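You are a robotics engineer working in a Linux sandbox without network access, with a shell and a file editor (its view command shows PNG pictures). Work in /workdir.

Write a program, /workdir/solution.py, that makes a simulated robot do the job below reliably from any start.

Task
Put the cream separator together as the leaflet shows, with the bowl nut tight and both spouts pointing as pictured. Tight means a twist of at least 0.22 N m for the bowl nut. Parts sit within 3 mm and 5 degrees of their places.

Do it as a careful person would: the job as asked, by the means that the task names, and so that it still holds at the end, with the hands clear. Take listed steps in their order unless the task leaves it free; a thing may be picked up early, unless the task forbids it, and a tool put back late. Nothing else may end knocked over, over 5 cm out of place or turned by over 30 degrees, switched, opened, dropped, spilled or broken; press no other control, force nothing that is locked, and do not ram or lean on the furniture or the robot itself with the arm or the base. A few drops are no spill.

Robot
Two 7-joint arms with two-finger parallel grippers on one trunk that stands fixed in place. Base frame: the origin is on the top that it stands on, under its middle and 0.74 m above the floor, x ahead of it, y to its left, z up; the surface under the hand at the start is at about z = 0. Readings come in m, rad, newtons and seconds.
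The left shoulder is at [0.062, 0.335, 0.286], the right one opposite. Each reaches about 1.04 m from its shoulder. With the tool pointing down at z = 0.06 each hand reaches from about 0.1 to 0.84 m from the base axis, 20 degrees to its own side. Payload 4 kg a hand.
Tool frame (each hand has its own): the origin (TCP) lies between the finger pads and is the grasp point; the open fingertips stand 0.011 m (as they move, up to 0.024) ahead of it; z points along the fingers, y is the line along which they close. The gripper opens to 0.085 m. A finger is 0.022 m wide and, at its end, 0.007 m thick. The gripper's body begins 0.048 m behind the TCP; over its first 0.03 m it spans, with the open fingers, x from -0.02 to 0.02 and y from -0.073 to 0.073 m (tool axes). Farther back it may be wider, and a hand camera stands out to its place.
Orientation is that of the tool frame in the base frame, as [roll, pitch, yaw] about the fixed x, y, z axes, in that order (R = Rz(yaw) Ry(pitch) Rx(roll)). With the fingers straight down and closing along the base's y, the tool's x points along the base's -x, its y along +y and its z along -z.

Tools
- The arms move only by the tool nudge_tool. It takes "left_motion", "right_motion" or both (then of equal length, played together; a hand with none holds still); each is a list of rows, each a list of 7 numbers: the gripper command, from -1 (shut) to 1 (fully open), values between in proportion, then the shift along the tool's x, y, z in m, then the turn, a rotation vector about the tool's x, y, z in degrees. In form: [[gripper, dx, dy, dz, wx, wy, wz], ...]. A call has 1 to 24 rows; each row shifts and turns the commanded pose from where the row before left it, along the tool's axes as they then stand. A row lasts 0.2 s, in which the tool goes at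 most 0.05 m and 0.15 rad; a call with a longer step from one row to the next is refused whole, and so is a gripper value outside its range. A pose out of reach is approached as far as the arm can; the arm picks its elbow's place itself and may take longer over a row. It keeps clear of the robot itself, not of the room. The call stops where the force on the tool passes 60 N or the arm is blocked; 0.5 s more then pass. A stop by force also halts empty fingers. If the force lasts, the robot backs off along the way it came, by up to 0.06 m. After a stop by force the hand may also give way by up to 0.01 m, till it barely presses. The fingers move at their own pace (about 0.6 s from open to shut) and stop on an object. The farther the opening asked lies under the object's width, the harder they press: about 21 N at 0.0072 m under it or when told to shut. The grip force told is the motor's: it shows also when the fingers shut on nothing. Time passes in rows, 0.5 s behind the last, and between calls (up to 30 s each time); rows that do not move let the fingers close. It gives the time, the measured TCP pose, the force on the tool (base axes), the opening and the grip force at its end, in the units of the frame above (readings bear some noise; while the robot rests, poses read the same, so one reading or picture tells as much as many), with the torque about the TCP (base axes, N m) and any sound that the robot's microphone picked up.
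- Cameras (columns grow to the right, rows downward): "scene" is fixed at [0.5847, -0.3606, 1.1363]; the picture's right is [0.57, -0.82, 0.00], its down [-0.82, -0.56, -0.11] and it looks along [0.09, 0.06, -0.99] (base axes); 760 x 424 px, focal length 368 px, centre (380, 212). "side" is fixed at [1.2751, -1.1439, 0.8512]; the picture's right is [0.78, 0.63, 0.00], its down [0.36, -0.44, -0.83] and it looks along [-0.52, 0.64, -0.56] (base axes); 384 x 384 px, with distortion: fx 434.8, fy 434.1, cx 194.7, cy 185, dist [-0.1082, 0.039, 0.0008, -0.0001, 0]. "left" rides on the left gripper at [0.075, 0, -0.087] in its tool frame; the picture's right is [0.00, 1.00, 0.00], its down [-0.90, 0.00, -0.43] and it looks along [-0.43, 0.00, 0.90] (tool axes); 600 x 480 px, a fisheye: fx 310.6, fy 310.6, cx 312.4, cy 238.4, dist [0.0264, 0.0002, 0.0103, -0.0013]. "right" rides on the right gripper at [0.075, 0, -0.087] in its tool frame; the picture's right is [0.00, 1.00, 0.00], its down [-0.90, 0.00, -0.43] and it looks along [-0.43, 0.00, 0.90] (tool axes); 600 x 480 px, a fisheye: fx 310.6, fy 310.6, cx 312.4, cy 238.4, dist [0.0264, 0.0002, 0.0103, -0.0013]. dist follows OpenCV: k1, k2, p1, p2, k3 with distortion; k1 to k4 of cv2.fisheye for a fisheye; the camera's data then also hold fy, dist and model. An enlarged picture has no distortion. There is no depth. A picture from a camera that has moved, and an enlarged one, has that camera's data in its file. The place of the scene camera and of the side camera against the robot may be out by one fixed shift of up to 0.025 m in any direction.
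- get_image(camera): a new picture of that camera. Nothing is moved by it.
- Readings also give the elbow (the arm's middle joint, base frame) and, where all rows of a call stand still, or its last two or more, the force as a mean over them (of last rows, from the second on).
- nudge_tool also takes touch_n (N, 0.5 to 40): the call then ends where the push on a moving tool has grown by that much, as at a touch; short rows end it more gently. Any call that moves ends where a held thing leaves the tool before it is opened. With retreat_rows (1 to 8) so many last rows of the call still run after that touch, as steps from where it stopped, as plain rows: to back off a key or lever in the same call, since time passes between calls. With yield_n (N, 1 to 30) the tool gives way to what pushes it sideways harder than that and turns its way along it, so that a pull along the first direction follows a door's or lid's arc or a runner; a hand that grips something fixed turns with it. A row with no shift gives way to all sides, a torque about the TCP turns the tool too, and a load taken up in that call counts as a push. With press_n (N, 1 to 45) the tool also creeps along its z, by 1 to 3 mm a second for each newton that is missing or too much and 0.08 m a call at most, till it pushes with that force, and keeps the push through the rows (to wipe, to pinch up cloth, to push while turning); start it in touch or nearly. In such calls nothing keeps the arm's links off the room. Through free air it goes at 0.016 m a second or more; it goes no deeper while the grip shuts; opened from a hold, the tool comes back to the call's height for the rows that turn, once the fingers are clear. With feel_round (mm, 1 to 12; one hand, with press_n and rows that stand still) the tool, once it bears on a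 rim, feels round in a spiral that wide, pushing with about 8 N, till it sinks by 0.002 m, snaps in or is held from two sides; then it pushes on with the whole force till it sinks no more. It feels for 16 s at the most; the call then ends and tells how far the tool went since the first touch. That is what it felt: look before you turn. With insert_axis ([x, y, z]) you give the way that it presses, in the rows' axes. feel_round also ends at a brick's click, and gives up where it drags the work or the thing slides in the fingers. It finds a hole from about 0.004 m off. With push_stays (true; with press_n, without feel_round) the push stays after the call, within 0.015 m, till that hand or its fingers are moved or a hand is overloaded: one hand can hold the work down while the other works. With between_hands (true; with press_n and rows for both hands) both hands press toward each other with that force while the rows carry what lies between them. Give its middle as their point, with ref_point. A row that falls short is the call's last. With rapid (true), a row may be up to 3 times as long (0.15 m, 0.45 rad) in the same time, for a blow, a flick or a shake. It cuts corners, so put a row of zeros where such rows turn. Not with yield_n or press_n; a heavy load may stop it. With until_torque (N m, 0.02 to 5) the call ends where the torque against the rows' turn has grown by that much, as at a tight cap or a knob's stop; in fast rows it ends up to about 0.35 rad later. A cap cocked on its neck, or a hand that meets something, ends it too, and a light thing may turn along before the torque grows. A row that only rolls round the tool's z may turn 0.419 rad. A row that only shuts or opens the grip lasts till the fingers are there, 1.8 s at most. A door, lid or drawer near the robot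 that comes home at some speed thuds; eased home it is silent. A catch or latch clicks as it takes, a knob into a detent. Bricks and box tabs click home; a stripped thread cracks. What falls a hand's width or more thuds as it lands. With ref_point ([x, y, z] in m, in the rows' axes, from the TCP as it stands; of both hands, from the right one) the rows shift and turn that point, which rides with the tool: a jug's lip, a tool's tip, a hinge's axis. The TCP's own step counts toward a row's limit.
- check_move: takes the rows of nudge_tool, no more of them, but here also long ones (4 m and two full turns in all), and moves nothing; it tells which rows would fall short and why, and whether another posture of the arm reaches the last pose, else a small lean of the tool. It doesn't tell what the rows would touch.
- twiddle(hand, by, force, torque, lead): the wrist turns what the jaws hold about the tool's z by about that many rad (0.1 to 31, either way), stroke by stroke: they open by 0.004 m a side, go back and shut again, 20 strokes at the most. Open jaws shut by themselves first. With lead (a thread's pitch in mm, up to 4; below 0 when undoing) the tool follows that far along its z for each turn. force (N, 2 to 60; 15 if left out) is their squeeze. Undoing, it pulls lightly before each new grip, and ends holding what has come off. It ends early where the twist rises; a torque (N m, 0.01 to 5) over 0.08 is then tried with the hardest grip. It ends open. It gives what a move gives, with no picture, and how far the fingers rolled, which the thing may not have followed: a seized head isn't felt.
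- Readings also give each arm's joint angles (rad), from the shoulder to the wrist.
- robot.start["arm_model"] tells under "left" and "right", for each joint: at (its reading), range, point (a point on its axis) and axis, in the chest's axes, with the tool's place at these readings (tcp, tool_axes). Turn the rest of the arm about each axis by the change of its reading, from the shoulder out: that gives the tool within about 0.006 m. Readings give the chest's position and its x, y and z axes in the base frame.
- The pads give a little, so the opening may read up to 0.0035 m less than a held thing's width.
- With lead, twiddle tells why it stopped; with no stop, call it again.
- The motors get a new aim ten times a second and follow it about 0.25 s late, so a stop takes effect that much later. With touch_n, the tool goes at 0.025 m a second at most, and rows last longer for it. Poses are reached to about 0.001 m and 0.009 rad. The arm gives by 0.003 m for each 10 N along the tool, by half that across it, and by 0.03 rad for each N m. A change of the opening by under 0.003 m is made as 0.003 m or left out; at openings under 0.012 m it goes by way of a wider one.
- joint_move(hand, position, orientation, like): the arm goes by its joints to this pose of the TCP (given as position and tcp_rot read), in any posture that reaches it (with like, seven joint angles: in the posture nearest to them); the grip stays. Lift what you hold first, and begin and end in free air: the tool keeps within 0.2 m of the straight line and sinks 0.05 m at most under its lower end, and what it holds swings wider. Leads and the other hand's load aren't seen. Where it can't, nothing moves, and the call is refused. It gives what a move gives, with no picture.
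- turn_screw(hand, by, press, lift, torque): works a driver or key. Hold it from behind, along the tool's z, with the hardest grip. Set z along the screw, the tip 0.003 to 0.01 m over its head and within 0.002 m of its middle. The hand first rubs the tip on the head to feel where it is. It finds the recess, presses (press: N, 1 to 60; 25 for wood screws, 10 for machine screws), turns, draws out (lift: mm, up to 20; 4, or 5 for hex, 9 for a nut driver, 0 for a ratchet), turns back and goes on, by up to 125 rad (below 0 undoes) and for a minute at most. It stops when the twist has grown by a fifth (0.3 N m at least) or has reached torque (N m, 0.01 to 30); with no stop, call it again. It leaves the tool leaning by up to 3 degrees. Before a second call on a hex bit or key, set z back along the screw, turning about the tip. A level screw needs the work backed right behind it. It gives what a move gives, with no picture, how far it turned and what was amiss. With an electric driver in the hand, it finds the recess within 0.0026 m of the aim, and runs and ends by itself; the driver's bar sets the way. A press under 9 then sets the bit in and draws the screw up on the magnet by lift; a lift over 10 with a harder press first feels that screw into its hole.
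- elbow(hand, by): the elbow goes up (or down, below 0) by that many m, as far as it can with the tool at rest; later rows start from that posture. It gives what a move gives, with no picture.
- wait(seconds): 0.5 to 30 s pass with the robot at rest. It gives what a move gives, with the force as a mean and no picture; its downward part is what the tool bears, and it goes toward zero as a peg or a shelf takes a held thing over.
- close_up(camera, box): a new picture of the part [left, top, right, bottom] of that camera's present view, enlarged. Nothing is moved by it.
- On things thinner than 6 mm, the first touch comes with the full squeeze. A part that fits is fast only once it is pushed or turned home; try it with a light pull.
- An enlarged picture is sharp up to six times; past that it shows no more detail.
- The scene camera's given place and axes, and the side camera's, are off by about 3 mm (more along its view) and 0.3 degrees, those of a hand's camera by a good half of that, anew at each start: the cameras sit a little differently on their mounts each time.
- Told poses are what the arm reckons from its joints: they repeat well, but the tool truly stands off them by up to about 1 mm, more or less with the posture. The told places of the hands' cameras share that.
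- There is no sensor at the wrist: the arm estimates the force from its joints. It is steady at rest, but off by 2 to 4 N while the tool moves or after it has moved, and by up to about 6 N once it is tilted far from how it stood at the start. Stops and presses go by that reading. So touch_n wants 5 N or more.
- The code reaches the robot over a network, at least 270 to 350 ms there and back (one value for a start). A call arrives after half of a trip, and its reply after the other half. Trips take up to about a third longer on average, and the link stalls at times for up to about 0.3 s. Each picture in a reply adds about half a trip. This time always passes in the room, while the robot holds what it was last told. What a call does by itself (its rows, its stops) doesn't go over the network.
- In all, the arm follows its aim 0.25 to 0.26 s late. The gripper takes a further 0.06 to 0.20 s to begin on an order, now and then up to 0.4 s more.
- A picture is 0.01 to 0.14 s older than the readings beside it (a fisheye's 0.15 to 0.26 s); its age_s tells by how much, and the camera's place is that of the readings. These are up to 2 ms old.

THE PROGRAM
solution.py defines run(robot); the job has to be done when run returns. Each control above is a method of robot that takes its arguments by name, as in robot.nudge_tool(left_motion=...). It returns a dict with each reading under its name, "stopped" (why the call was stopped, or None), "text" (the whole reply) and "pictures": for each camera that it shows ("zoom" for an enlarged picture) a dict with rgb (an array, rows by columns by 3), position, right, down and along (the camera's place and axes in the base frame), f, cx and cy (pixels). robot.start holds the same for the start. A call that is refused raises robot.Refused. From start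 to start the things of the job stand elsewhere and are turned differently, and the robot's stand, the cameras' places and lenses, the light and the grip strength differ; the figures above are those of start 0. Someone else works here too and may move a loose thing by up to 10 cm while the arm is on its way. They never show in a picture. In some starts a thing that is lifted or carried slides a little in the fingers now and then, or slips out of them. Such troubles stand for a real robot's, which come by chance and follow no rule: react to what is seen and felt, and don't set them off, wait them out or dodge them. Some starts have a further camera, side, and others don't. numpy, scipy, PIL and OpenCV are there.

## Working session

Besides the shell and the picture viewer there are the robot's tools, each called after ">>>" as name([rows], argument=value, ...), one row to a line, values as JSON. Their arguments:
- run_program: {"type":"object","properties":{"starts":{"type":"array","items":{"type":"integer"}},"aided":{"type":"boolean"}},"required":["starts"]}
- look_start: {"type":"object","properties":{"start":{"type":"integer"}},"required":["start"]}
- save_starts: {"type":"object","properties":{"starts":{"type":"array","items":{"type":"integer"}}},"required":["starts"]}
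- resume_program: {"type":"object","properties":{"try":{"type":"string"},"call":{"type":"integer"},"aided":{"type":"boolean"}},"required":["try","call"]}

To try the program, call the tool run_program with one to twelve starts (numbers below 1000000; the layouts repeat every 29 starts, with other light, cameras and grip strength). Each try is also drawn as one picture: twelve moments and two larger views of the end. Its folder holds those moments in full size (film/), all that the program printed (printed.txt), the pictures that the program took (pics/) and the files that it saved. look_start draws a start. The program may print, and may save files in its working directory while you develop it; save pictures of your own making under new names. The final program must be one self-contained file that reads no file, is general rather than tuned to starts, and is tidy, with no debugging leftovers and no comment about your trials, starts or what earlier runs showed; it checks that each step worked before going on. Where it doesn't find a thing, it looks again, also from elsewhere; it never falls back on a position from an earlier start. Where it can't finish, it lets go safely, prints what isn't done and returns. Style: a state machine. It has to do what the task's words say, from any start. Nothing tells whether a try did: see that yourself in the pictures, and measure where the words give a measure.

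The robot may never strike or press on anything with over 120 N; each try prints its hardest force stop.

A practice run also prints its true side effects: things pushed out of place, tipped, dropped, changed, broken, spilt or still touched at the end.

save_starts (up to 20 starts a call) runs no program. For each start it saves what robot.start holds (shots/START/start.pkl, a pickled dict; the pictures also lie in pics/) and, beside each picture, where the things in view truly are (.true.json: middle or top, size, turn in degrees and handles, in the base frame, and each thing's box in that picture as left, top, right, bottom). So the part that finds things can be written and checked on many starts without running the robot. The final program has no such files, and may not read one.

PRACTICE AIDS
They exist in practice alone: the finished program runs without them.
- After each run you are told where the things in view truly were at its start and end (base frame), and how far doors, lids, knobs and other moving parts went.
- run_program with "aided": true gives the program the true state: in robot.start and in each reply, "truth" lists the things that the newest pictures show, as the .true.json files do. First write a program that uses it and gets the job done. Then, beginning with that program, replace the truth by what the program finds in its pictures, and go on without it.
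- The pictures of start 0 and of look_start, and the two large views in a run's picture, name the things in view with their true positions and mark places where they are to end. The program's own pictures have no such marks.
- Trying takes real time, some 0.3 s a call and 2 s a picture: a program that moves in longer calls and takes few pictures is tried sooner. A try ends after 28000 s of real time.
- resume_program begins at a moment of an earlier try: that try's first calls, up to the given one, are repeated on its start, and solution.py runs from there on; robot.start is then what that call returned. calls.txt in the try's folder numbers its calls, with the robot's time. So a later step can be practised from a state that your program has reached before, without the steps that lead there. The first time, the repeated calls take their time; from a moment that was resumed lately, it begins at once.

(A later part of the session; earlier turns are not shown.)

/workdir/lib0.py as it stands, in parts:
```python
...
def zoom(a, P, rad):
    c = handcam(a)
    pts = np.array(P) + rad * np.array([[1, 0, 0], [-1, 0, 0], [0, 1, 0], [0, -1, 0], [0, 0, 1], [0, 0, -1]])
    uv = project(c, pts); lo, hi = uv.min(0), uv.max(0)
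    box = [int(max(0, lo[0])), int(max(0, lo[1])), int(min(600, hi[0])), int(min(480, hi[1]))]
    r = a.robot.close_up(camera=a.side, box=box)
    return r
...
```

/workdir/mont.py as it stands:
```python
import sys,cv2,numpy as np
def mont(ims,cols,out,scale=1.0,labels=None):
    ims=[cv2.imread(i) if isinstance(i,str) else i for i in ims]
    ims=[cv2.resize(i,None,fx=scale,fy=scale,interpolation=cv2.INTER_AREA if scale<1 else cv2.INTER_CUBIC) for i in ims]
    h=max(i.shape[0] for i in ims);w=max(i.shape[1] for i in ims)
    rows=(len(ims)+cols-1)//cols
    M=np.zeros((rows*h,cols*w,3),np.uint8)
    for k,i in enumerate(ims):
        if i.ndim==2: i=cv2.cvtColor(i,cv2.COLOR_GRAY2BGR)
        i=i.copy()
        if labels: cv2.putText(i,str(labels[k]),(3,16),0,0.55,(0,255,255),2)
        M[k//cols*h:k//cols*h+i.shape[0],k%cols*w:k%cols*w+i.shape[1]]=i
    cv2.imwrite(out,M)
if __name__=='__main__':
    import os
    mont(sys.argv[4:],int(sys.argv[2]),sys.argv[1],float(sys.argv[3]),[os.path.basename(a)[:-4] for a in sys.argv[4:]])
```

```bash
cd /workdir && cat runs/017_start1/log.txt | cut -c1-200; python3 - <<'EOF'
import glob,cv2
from mont import mont
f=sorted(glob.glob('runs/017_start1/pics/*zoom.png'))[-12:]
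mont([cv2.imread(x)[120:480] for x in f],3,'v/a.png',.85)
EOF
```

```text
[61] [ 0.65 -0.15  0.12] [ 0.55  0.99  0.25  1.35 -1.62  0.84 -1.07]
[71] open [ 652.9 -333.    31.1] 75.20 0.10 [ 1.  -1.4  0.4]
[73] shut [ 652.8 -333.1   31.2] 60.80 6.80 [ 1.  -1.5  0.5]
[75] lift None [ 653.1 -333.2   34.2] 58.20 0.90 [-0.1 -0.9  0.4]
[77] lift None [ 652.9 -333.3   35.7] 59.50 4.30 [-0.5 -0.4  1. ]
[78]    STOP nudge_tool stopped in row 3 (right hand): the held thing left the tool; the commanded pose is now the measured one
[79] lift stopped in row 3 (right hand): the held thing left the tool; the commanded pose is now the measured one [ 652.7 -333.3   37.9] 59.50 3.60 [-1.1 -1.3  0.6]
[81] lift None [ 652.8 -333.4   40.2] 59.50 3.90 [ 0.4 -0.8  0.1]
[92] open [ 653.3 -333.3   31.4] 74.90 0.20 [-1.7 -2.9  0.9]
[94] shut [ 653.3 -333.2   31.5] 60.50 26.40 [-1.5 -2.8  0.9]
[96] lift None [ 653.5 -332.9   33.9] 56.00 12.50 [-1.2 -0.9  1.5]
[98] lift None [ 653.4 -333.2   35.6] 57.90 18.30 [-1.1 -1.6 -0.3]
[100] lift None [ 653.2 -333.    38.5] 60.20 25.50 [ 0.4 -1.7  0.7]
[101]    STOP nudge_tool stopped in row 3 (right hand): the held thing left the tool; the commanded pose is now the measured one
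[102] lift stopped in row 3 (right hand): the held thing left the tool; the commanded pose is now the measured one [ 653.5 -333.2   41.2] 56.00 6.20 [ 0.  -1.   0.6]
```

View /workdir/v/a.png

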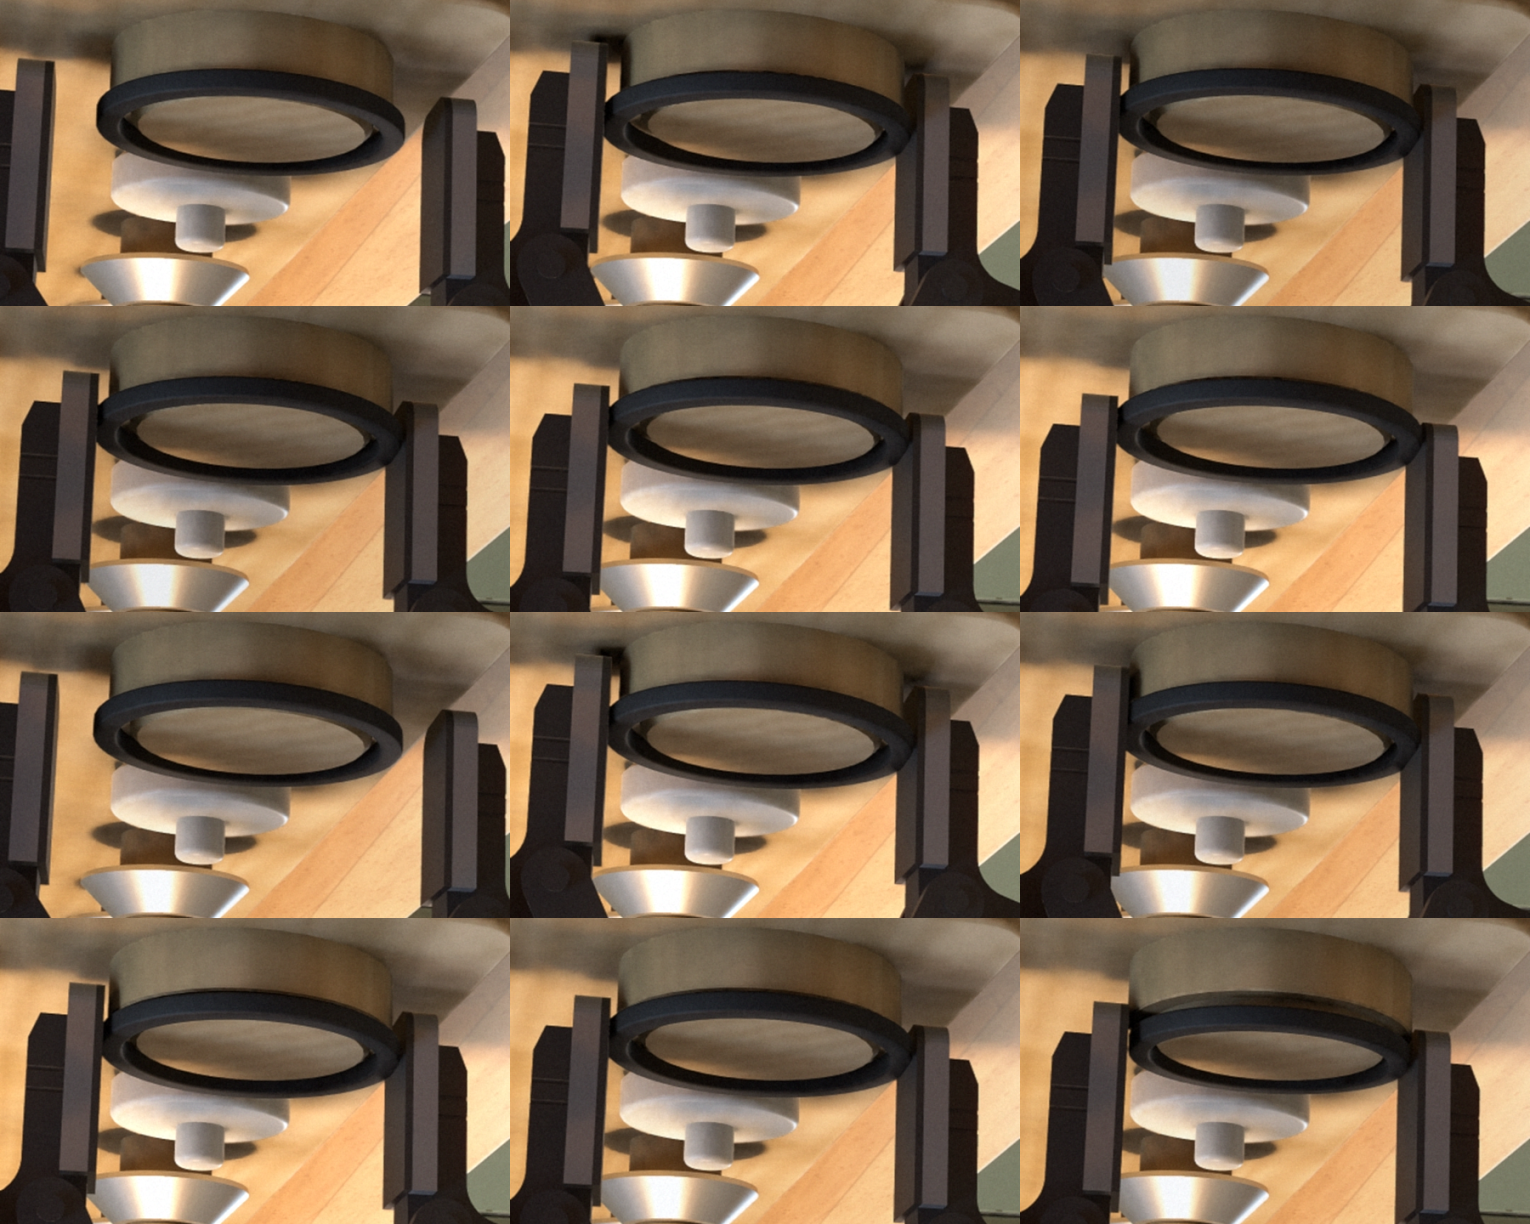

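```bash
cd /workdir && python3 - <<'EOF'
import glob,cv2,numpy as np
from mont import mont
f=sorted(glob.glob('runs/017_start1/pics/*zoom.png'))[-12:]
g=lambda x:(255*(cv2.imread(x)[140:360,60:560]/255.)**.6).astype(np.uint8)
mont([g(f[i]) for i in (7,8,9,10,11,2)],2,'v/a.png',1.7)
EOF
```

```text
(no output)
```

View /workdir/v/a.png

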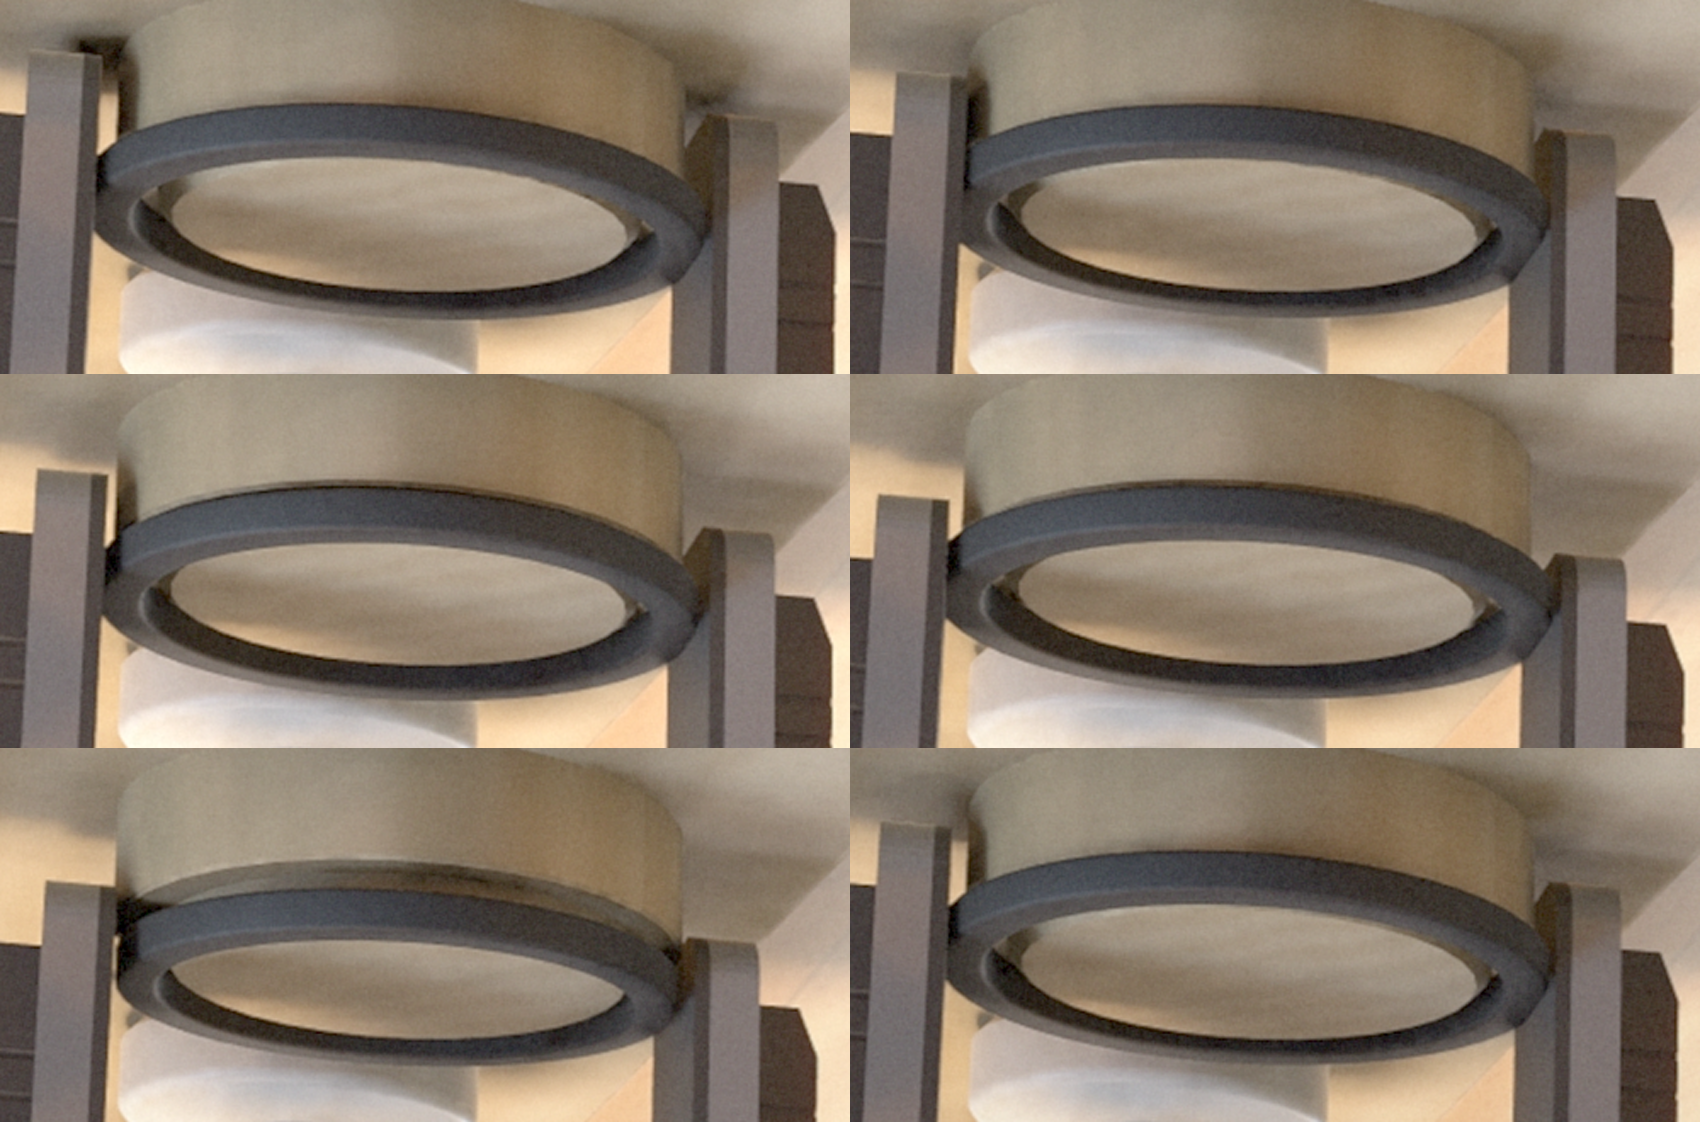

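```bash
cd /workdir; ls; wc -l src/*.py x/*.py; cat build.py; cat x/debug.py
```

```text
build.py
dev.py
geo1.py
geo2.pkl
geo2.py
geo3.pkl
geo3.py
geo4.py
lib0.py
mont.py
mounts.pkl
mountsL.pkl
pics
runs
shots
show.py
solution.py
src
start0
t1.py
t2.py
t3.py
t4.py
t5.py
t6.py
t7.py
t8.py
t9.py
tune.py
v
vis0.py
x
xy1.pkl
  422 src/a_vision.py
  104 src/b_parts.py
  138 src/c_hand.py
   98 src/d_table.py
  358 src/e_job.py
   81 x/debug.py
   34 x/e1.py
   28 x/e2.py
   18 x/e3.py
 1281 total
import sys,glob,base64
src=''.join(open(f).read() for f in sorted(glob.glob('/workdir/src/[a-y]_*.py')))
for f in sys.argv[1:]:
    if '/snap/' in f: src+='\nSNAP = %r\n'%base64.b64encode(open(f,'rb').read())
    else: src+='\n\n'+open(f).read()
compile(src,'solution.py','exec')
open('/workdir/solution.py','w').write(src)
print(len(src.splitlines()),'lines')
import os, pickle, sys
np.set_printoptions(precision=2, suppress=True, linewidth=250)
_log = open('log.txt', 'w'); _JOB = []; _N = [0]; _CALLS = [0]
def note(*a):
    s = ' '.join('%.2f' % x if isinstance(x, float) else str(x) for x in a)
    _log.write('[%d] %s\n' % (_CALLS[0], s)); _log.flush()
_fit = View.fit
def _spy(view, shape, guesses, *a, **k):
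    pose = _fit(view, shape, guesses, *a, **k)
    who = sys._getframe(1).f_code.co_name
    if who != 'search' or sys._getframe(1).f_locals.get('self') is not view:
        os.makedirs('ov', exist_ok=True)
        im = view.rgb[..., ::-1].copy()
        pts, tg = view.edges_of(shape, pose, k.get('behind', ()))
        if len(pts) > 2:
            uv, n = view.normals(pts, tg); off = view.nearest_edges(uv, n, 2.5)
            for (u, v), o in zip(uv, off):
                cv2.circle(im, (int(u * 8), int(v * 8)), 12, (0, 255, 0) if abs(o) < 1.8 else (0, 0, 255), -1, cv2.LINE_AA, 3)
        name = 'ov/%03d_%s_%d' % (_N[0], who, _JOB[0].index); _N[0] += 1
        cv2.imwrite(name + '.jpg', im)
        sn = next(n for n, s in globals().items() if s is shape)
        pic = {**view.source, 'rgb': cv2.imencode('.png', view.rgb)[1]}
        h = _JOB[0].hand
        pickle.dump(dict(pic=pic, mount=view.mount, shape=sn, guesses=[(g.foot, g.axis) for g in guesses], pose=(pose.foot, pose.axis), support=pose.support,
                         hand=(h.place, h.axes, h.width), kw={a: b for a, b in k.items() if a != 'behind'},
                         behind=[(next(n for n, s in globals().items() if s is sh), p.foot, p.axis) for sh, p in k.get('behind', ())]), open(name + '.pkl', 'wb'))
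    return pose
View.fit = _spy
_vinit = View.__init__
def _vi(self, picture, mount, *a, **k):
    _vinit(self, picture, mount, *a, **k); self.source, self.mount = picture, mount.copy()
View.__init__ = _vi
class _Robot:
    def __init__(s, r): s._r = r; s.start = r.start; s.Refused = r.Refused
    def __getattr__(s, n):
        f = getattr(s._r, n)
        def g(**k):
            _CALLS[0] += 1
            r = f(**k)
            t = r.get('text', '')
            if r.get('stopped') and 'touch' not in str(r['stopped']): note('   STOP', n, r['stopped'])
            for w in ('thud', 'click', 'crack', 'sound', 'short', 'reach'):
                if w in t and n != 'twiddle':
                    i = t.index(w); note('   TEXT', n, t[max(0, i - 80):i + 100].replace('\n', ' ')); break
            return r
        return g
import io, base64, zlib
class _P(pickle.Pickler):
    def persistent_id(s, o):
        if isinstance(o, _Robot): return 'ROBOT'
        if isinstance(o, (Shape, type)):
            for n, v in globals().items():
                if v is o and (isinstance(o, Shape) or o.__module__ == __name__): return n
        if isinstance(o, np.ndarray) and o.ndim == 3 and o.dtype == np.uint8: return 'IMG%d,%d' % o.shape[:2]
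class _U(pickle.Unpickler):
    def persistent_load(s, n):
        if n.startswith('IMG'): return np.zeros((*map(int, n[3:].split(',')), 3), np.uint8)
        return s.robot if n == 'ROBOT' else globals()[n]
def _trace(name):
    f = getattr(Assembly, name)
    def g(self):
        _JOB[:] = [self]
        n = _CALLS[0]
        os.makedirs('snap', exist_ok=True)
        b = io.BytesIO(); _P(b).dump((self, name, n)); open('snap/%d_%s_%d' % (n, name, self.index), 'wb').write(zlib.compress(b.getvalue()))
        nxt = f(self)
        if VERBOSE: _log.write('[%d-%d] %s(%d) -> %s\n' % (n, _CALLS[0], name, self.index, nxt.name))
        return nxt
    setattr(Assembly, name, g)
VERBOSE = True
for _s in State:
    if _s is not State.END: _trace(_s.name.lower())
SNAP = None
def resumed(robot):
    u = _U(io.BytesIO(zlib.decompress(base64.b64decode(SNAP)))); u.robot = _Robot(robot)
    old, name, _CALLS[0] = u.load(); _JOB[:] = [old]
    return old, State[name.upper()]
def run(robot):
    if SNAP is None: return Assembly(_Robot(robot)).run()
    job, state = resumed(robot)
    job.run(state)
```

```bash
cd /workdir; cat src/a_vision.py
```

```text
"""Assembles the cream separator in the leaflet's order.

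Every part is a body of revolution. It is found and measured by fitting its
circular edges to pictures of the hand cameras: where it lies, how it sits in
the fingers, and how it sits on the stand afterwards. Lengths are in metres,
except in the drawings of the parts, which are in millimetres.
"""
from collections import Counter
from dataclasses import dataclass, field, replace
from enum import Enum, auto

import cv2
import numpy as np
from scipy import fft, ndimage
from scipy.spatial.transform import Rotation

MM = 1e-3
UP = np.array([0.0, 0.0, 1.0])


# ---------------------------------------------------------------- geometry

def unit(v):
    return v / np.linalg.norm(v, axis=-1, keepdims=True)


def wrap(angle, period=360.0):
    return (angle + period / 2) % period - period / 2


def heading(degrees):
    return np.array([np.cos(np.radians(degrees)), np.sin(np.radians(degrees)), 0.0])


def bearing(v):
    return float(np.degrees(np.arctan2(v[1], v[0])))


def turn(axis, degrees):
    return Rotation.from_rotvec(np.radians(degrees) * np.asarray(axis, float)).as_matrix()


def swing(a, b):
    """The smallest rotation that takes direction a to direction b."""
    axis = np.cross(a, b)
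    size = np.linalg.norm(axis)
    if size < 1e-9:
        return np.eye(3) if a @ b > 0 else turn([1, 0, 0], 180)
    return Rotation.from_rotvec(axis / size * np.arctan2(size, a @ b)).as_matrix()


def at_height(p, z):
    return np.array([p[0], p[1], z])


def apart(a, b):
    """Distance of two points as seen from above."""
    return float(np.hypot(a[0] - b[0], a[1] - b[1]))


@dataclass
class Pose:
    """Where a round part is: the middle of its foot, and its axis."""
    foot: np.ndarray
    axis: np.ndarray = field(default_factory=UP.copy)
    support: float = 0.0

    @property
    def tilt(self):
        return float(np.degrees(np.arccos(np.clip(self.axis[2], -1, 1))))

    def along(self, height):
        return self.foot + self.axis * height


class Shape:
    """Drawing of a round part: its cross-section, its circular edges (radius,
    height), its straight walls (radius, from, to) and patches of its colour."""
    CELL = 0.25 * MM

    def __init__(self, section, rings, walls=(), colour=None, patches=()):
        self.section = np.array(section, float) * MM
        self.rings = np.array(rings, float).reshape(-1, 2) * MM
        self.walls = np.array(walls, float).reshape(-1, 3) * MM
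        self.patches = np.array(patches, float).reshape(-1, 2) * MM
        self.colour = colour
        self.radius, self.height = self.section.max(0)
        margin = 4
        mirrored = np.round(self.section / self.CELL).astype(np.int32) + margin
        mirrored[self.section[:, 0] == 0, 0] = 0
        solid = np.zeros(mirrored.max(0)[::-1] + margin, np.uint8)
        cv2.fillPoly(solid, [mirrored], 1)
        self.solid = cv2.erode(solid, np.ones((5, 5), np.uint8))[margin:, margin:] > 0

    def hides(self, points, eye):
        """Which points the part's own body hides from the eye, all in the part's frame."""
        reach = np.arange(1.2 * MM, np.hypot(2 * self.radius, self.height), 0.6 * MM)
        q = points[:, None] + unit(eye - points)[:, None] * reach[None, :, None]
        rows, cols = self.solid.shape
        row = np.round(q[..., 2] / self.CELL).astype(int)
        col = np.minimum(np.round(np.hypot(q[..., 0], q[..., 1]) / self.CELL).astype(int), cols - 1)
        inside = (row >= 0) & (row < rows)
        return (self.solid[np.clip(row, 0, rows - 1), col] & inside).any(1)

    def outline(self, eye):
        """Points on the edges that the eye sees, with their directions, in the part's frame."""
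        points, tangents = [], []
        for radius, z in self.rings:
            t = np.linspace(0, 2 * np.pi, int(28 + 1100 * radius), endpoint=False)
            points.append(np.stack([radius * np.cos(t), radius * np.sin(t), np.full_like(t, z)], 1))
            tangents.append(np.stack([-np.sin(t), np.cos(t), np.zeros_like(t)], 1))
        off = np.hypot(eye[0], eye[1])
        for radius, low, high in self.walls:
            if off > 1.3 * radius:
                z = np.linspace(low, high, int(4 + (high - low) / (4 * MM)))
                for side in (-1, 1):
                    t = np.arctan2(eye[1], eye[0]) + side * np.arccos(radius / off)
                    points.append(np.stack([np.full_like(z, radius * np.cos(t)),
                                            np.full_like(z, radius * np.sin(t)), z], 1))
                    tangents.append(np.tile(UP, (len(z), 1)))
        points, tangents = np.concatenate(points), np.concatenate(tangents)
        seen = ~self.hides(points, eye)
        return points[seen], tangents[seen]


def in_boxes(points, eye, boxes):
    """Which points have one of the boxes (low corner, high corner) between them and the eye."""
    hit = np.zeros(len(points), bool)
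    ray = points - eye
    ray = np.where(np.abs(ray) < 1e-9, 1e-9, ray)
    for low, high in boxes:
        a, b = (low - eye) / ray, (high - eye) / ray
        enter, leave = np.minimum(a, b).max(1), np.maximum(a, b).min(1)
        hit |= (enter < leave) & (enter < 1) & (leave > 0)
    return hit


# ------------------------------------------------------------------ vision

def sample(image, uv):
    grid = uv.reshape(-1, uv.shape[-2], 2).astype(np.float32)
    values = cv2.remap(image, grid, None, cv2.INTER_LINEAR, borderMode=cv2.BORDER_CONSTANT)
    return values.reshape(*uv.shape[:-1], -1)


def gradients(rgb, blur):
    soft = cv2.GaussianBlur(np.sqrt(rgb.astype(np.float32) + 8), (0, 0), blur)
    return cv2.Sobel(soft, -1, 1, 0) / 8, cv2.Sobel(soft, -1, 0, 1) / 8


def grain(gx, gy, contrast):
    """Direction of the edge at each pixel as a doubled angle, at most 1 in size."""
    xx, yy, xy = (gx * gx).sum(-1), (gy * gy).sum(-1), (gx * gy).sum(-1)
    return ((xx - yy + 2j * xy) / (xx + yy + contrast ** 2)).astype(np.complex64)


class Camera:
    """Projection of a picture, with the camera's place corrected by its measured mount."""

    def __init__(self, picture, mount):
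        told = Rotation.from_matrix(np.array([picture[k] for k in ("right", "down", "along")]).T)
        self.eye = np.asarray(picture["position"]) + told.apply(mount[:3])
        self.axes = (told * Rotation.from_rotvec(mount[3:])).as_matrix()
        self.focus = np.array([picture["f"], picture.get("fy", picture["f"])])
        self.centre = np.array([picture["cx"], picture["cy"]])
        self.fisheye = picture["dist"] if picture.get("model") == "fisheye" else None
        self.size = np.array(picture["rgb"].shape[1::-1])

    def pixels(self, points):
        q = (points - self.eye) @ self.axes
        if self.fisheye is None:
            return self.centre + self.focus * q[..., :2] / np.maximum(q[..., 2:], 1e-3)
        off = np.linalg.norm(q[..., :2], axis=-1, keepdims=True) + 1e-12
        angle = np.arctan2(off, q[..., 2:])
        bent = angle * (1 + sum(k * angle ** (2 * i + 2) for i, k in enumerate(self.fisheye)))
        return self.centre + self.focus * q[..., :2] / off * bent

    def shows(self, points, margin=4):
        uv = self.pixels(points)
        return ((uv > margin) & (uv < self.size - 1 - margin)).all(-1)


class View(Camera):
    """An enlarged picture in which parts are searched and measured."""

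    def __init__(self, picture, mount, blocked=None):
        super().__init__(picture, mount)
        self.rgb = picture["rgb"]
        self.blocked = blocked or (lambda points, eye: np.zeros(len(points), bool))
        self.gx, self.gy = gradients(self.rgb, 1.0)
        half = cv2.resize(self.rgb, None, fx=0.5, fy=0.5, interpolation=cv2.INTER_AREA)
        self.coarse = ndimage.gaussian_filter(grain(*gradients(half, 0.7), 0.22), 0.8)
        self._plan = None

    def scale(self, point):
        """Pixels to the metre at a point."""
        return self.focus[0] / max((point - self.eye) @ self.axes[:, 2], 0.02)

    def edges_of(self, shape, pose, behind=()):
        """The part's edge points and directions that should show in the picture."""
        frame = swing(UP, pose.axis)
        points, tangents = shape.outline((self.eye - pose.foot) @ frame)
        points, tangents = pose.foot + points @ frame.T, tangents @ frame.T
        seen = self.clear(points, behind)
        return points[seen], tangents[seen]

    def clear(self, points, behind=()):
        seen = self.shows(points) & ~self.blocked(points, self.eye)
        for shape, pose in behind:
            frame = swing(UP, pose.axis)
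            local, eye = (points - pose.foot) @ frame, (self.eye - pose.foot) @ frame
            sight = unit(eye - local)
            skip = np.maximum(-local[:, 2:], 0) / np.maximum(sight[:, 2:], 0.2)
            seen &= ~shape.hides(local + sight * skip, eye)
        return seen

    def normals(self, points, tangents):
        uv = self.pixels(points)
        along = unit(self.pixels(points + 0.1 * MM * tangents) - uv + 1e-12)
        return uv, along[:, ::-1] * [1, -1]

    def nearest_edges(self, uv, normal, window):
        """Signed distance from each pixel along its normal to the likeliest edge; nan if none."""
        steps = np.arange(-window - 1, window + 1.01, 0.5)
        line = uv[:, None] + steps[None, :, None] * normal[:, None]
        gx, gy = sample(self.gx, line), sample(self.gy, line)
        nx, ny = normal[:, None, :1], normal[:, None, 1:]
        across = np.linalg.norm(gx * nx + gy * ny, axis=-1)
        clean = (across - 2 * np.linalg.norm(gy * nx - gx * ny, axis=-1))[:, 1:-1]
        peak = (across[:, 1:-1] >= across[:, :-2]) & (across[:, 1:-1] > across[:, 2:]) & (clean > 0.07)
        merit = np.where(peak, np.tanh(clean / 0.3) * np.exp(-1.2 * (steps[1:-1] / window) ** 2), 0)
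        row, best = np.arange(len(uv)), merit.argmax(1) + 1
        a, b, c = across[row, best - 1], across[row, best], across[row, best + 1]
        offset = steps[best] + 0.25 * (a - c) / np.minimum(a - 2 * b + c, -1e-9)
        return np.where(merit.max(1) > 0, offset, np.nan)

    def support(self, points, tangents):
        """Share of the points that lie on an edge of the picture."""
        if len(points) < 12:
            return 0.0
        slack = float(np.clip(0.2 * MM * self.scale(points.mean(0)), 0.9, 2.0))
        return float(np.mean(np.abs(self.nearest_edges(*self.normals(points, tangents), 2.5)) < slack))

    def slide(self, shape, pose, reach, behind):
        """Shifts a pose across the line of sight to where its edges match best."""
        points, tangents = self.edges_of(shape, pose, behind)
        if len(points) < 20:
            return -1.0, pose
        uv, normal = self.normals(points, tangents)
        scale = self.scale(points.mean(0))
        span = int(reach * scale / 2) + 1
        padded = np.pad(self.coarse, span + 1)
        total = np.zeros((2 * span + 1,) * 2, np.complex64)
        wanted = ((normal[:, 0] - 1j * normal[:, 1]) ** 2).astype(np.complex64)
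        for (u, v), direction in zip(np.round((uv - 0.5) / 2).astype(int) + 1, wanted):
            total += padded[v:v + 2 * span + 1, u:u + 2 * span + 1] * direction
        v, u = np.unravel_index(total.real.argmax(), total.shape)
        shift = self.axes[:, :2] @ (np.array([u, v]) - span) * 2 / scale
        return total.real[v, u] / (len(uv) + 20), replace(pose, foot=pose.foot + shift)

    def refine(self, shape, pose, prior, slack, lean, behind):
        """Gauss-Newton fit of a pose to the nearest edges. The prior holds the
        height to within slack (m) and the axis to within lean (degrees)."""
        foot, axis = pose.foot.copy(), pose.axis.copy()
        for window in (7, 5, 4, 3, 2.5, 2.5):
            points, tangents = self.edges_of(shape, Pose(foot, axis), behind)
            if len(points) < 20:
                return Pose(foot, axis)
            uv, normal = self.normals(points, tangents)
            offset = self.nearest_edges(uv, normal, window)
            found = np.isfinite(offset)
            if found.sum() < 12:
                return Pose(foot, axis)
            points, uv, normal, offset = points[found], uv[found], normal[found], offset[found]
            pivots = swing(UP, axis)[:, :2].T
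            motions = [*np.eye(3)] + [np.cross(pivot, points - foot) for pivot in pivots]
            slope = np.stack([((self.pixels(points + 1e-5 * m) - uv) * normal).sum(1) / 1e-5 for m in motions], 1)
            stiff = np.array([1 / 0.02, 1 / 0.02, 1 / slack] + [1 / np.radians(lean)] * 2) ** 2
            pull = np.array([0, 0, prior.foot[2] - foot[2], *(pivots @ np.cross(axis, prior.axis))])
            step = np.zeros(5)
            for _ in range(4):
                weight = 0.3 / (1 + ((offset - slope @ step) / (0.25 * window)) ** 2)
                step = np.linalg.solve(slope.T @ (slope * weight[:, None]) + np.diag(stiff),
                                       slope.T @ (weight * offset) + stiff * pull)
            foot = foot + step[:3]
            axis = Rotation.from_rotvec(step[3:] @ pivots).apply(axis)
        pose = Pose(foot, axis)
        return replace(pose, support=self.support(*self.edges_of(shape, pose, behind)))

    def fit(self, shape, guesses, reach=5 * MM, depth=5 * MM, slack=5 * MM, lean=1.0, behind=()):
        """The best pose within reach (across the sight) and depth (along it) of any guess."""
        tried = []
        for guess in guesses:
            middle = guess.along(shape.rings[:, 1].mean())
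            distance = np.linalg.norm(middle - self.eye)
            pitch = 3.0 * distance / (shape.rings[:, 0].max() * self.scale(middle))
            for k in range(-int(depth / pitch + 0.5), int(depth / pitch + 0.5) + 1):
                moved = replace(guess, foot=guess.foot + k * pitch * unit(middle - self.eye))
                tried.append((*self.slide(shape, moved, reach, behind), guess))
        tried.sort(key=lambda t: -t[0])
        poses = [self.refine(shape, pose, guess, slack, lean, behind) for _, pose, guess in tried[:3]]
        return max(poses, key=lambda pose: pose.support)

    def best_turn(self, lines, pose, angles, behind=()):
        """Of the angles about the pose's axis, the one at which the lines (pairs of
        points in the part's frame, or a function of the eye that gives them) show
        best as edges, and the share of them that does."""
        merits = []
        for angle in angles:
            points, tangents = self.lines_at(lines, pose, angle, behind)
            if len(points) < 12:
                merits.append(0.0)
                continue
            offset = self.nearest_edges(*self.normals(points, tangents), 4.0)
            merits.append(np.nansum(np.exp(-(offset / 2.5) ** 2)) / (len(points) + 10))
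        return float(angles[int(np.argmax(merits))]), float(max(merits))

    def lines_at(self, lines, pose, angle, behind=()):
        frame = swing(UP, pose.axis) @ turn(UP, angle)
        if callable(lines):
            lines = lines((self.eye - pose.foot) @ frame)
        lines = pose.foot + lines @ frame.T
        share = np.linspace(0, 1, 14)[None, :, None]
        points = (lines[:, :1] * (1 - share) + lines[:, 1:] * share).reshape(-1, 3)
        tangents = np.repeat(unit(lines[:, 1] - lines[:, 0]), share.size, 0)
        seen = self.clear(points, behind)
        return points[seen], tangents[seen]

    def square_turn(self, centre, axes, radius):
        """Angle (degrees, from the first axis) of the square within the radius of a point,
        in the plane of the first two axes, and how clearly it shows (0 to 1)."""
        x, y = np.meshgrid(*[np.linspace(-radius, radius, 64)] * 2)
        patch = sample(self.rgb, self.pixels(centre + np.dstack([x, y]) @ axes[:, :2].T))
        gx, gy = gradients(patch, 1.3)
        edges = (grain(gx, gy, 0.5) ** 2)[np.hypot(x, y) < radius * 0.95]
        total = edges.sum()
        return float(np.degrees(np.angle(total)) / 4), float(abs(total) / np.abs(edges).sum())

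    def tint(self, shape, pose):
        """Median colour of the part's patches: red to green, blue to green, and brightness (logs)."""
        t = np.linspace(0, 2 * np.pi, 36, endpoint=False)
        local = np.concatenate([np.stack([r * np.cos(t), r * np.sin(t), np.full_like(t, z)], 1)
                                for r, z in shape.patches])
        frame = swing(UP, pose.axis)
        points = pose.foot + local @ frame.T
        points = points[~shape.hides(local, (self.eye - pose.foot) @ frame) & self.clear(points)]
        if len(points) < 5:
            return None
        return log_colour(sample(self.rgb, self.pixels(points)))

    def circles(self, radius):
        """How well a level circle of this radius (on the table's plane) shows around each place."""
        if self._plan is None:
            corners = np.array([[0, 0], [1, 0], [0, 1], [1, 1]]) * self.size
            rays = np.c_[(corners - self.centre) / self.focus, np.ones(4)] @ self.axes.T
            ground = (self.eye + rays * self.eye[2] / np.maximum(-rays[:, 2:], 0.5))[:, :2]
            origin = ground.min(0)
            nx, ny = np.ceil((ground.max(0) - origin) / MM).astype(int)
            grid = np.dstack([*np.meshgrid(np.arange(nx), np.arange(ny)), np.zeros((ny, nx))]) * MM
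            grid[..., :2] += origin
            soft = cv2.GaussianBlur(self.rgb, (0, 0), max(0.4 * MM * self.scale(grid[ny // 2, nx // 2]), 0.3))
            edges = grain(*gradients(sample(soft, self.pixels(grid)), 0.6), 0.3) * self.shows(grid, 6)
            size = [fft.next_fast_len(n + 110) for n in (ny, nx)]
            self._plan = origin, grid, fft.fft2(edges, size), {}
        origin, grid, spectrum, known = self._plan
        key = round(radius / (0.5 * MM))
        if key not in known:
            dy, dx = (fft.fftfreq(n, 1 / n).astype(np.float32) for n in spectrum.shape)
            spoke = dx[None] + 1j * dy[:, None]
            band = np.exp(-((np.abs(spoke) - key / 2) / 0.9) ** 2)
            kernel = band * np.conj(spoke) ** 2 / (np.abs(spoke) ** 2 + 1e-6) / band.sum()
            known[key] = fft.ifft2(spectrum * fft.fft2(kernel)).real[:grid.shape[0], :grid.shape[1]].copy()
        return known[key]

    def search(self, shape, levels, count, upright=True):
        """Poses that fit the part anywhere in the picture, standing at one of the levels."""
        self.circles(shape.radius)
        origin, grid = self._plan[:2]
        axis = UP if upright else -UP
        peaks = []
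        for level in levels:
            foot_z = level if upright else level + shape.height
            total, weights = 0.0, 0.0
            for radius, z in shape.rings:
                t = np.linspace(0, 2 * np.pi, 12, endpoint=False)
                ring = np.stack([radius * np.cos(t), radius * np.sin(t), np.full_like(t, z)], 1)
                weight = np.sqrt(radius) * np.mean(~shape.hides(ring, np.array([0.06, 0, 0.3 * axis[2]])))
                grown = self.eye[2] / (self.eye[2] - foot_z - z * axis[2])
                seen_at = (self.eye[:2] + (grid[..., :2] - self.eye[:2]) * grown - origin) / MM
                total = total + weight * sample(self.circles(radius * grown), seen_at)[..., 0]
                weights += weight
            total /= weights
            for v, u in np.argwhere((total == ndimage.maximum_filter(total, 15)) & (total > 0.1)):
                peaks.append((total[v, u], Pose(at_height(grid[v, u], foot_z), axis)))
        poses, taken = [], []
        for _, guess in sorted(peaks, key=lambda peak: -peak[0]):
            if len(taken) < count and sum(apart(guess.foot, other) < 10 * MM for other in taken) < 1:
                taken.append(guess.foot)
                same = [p for _, p in peaks if apart(p.foot, guess.foot) < 10 * MM]
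                poses.append(self.fit(shape, same, reach=2 * MM, depth=0, slack=1.5 * MM))
        return sorted(poses, key=lambda pose: -pose.support)


def log_colour(rgb):
    r, g, b = np.log(rgb.reshape(-1, 3).astype(float) + 6).T
    return np.array([np.median(r - g), np.median(b - g), np.median(g)])


def solve_mount(sightings, height):
    """The camera's shift and turn on its mount that makes sightings (view, point) of one
    point agree, and the worst disagreement left. The point is known to be at a height."""
    slopes, misses = [], []
    for view, point in sightings:
        sight = unit(point - view.eye)
        weight = (np.eye(3) - 0.7 * np.outer(sight, sight)) / (0.2 * MM)
        swung = np.cross(view.axes.T, point - view.eye).T
        slopes.append(weight @ np.c_[view.axes, swung, -np.eye(3)])
        misses.append(-weight @ point)
    prior = np.diag([1 / (2 * MM)] * 3 + [1 / 0.003] * 3 + [0, 0, 1 / (0.5 * MM)])
    slope, miss = np.vstack([*slopes, prior]), np.concatenate([*misses, prior[:, 8] * height])
    solution = np.linalg.lstsq(slope, miss, rcond=None)[0]
    return solution[:6], np.abs(slope @ solution - miss)[:-9].max() * 0.2 * MM
```

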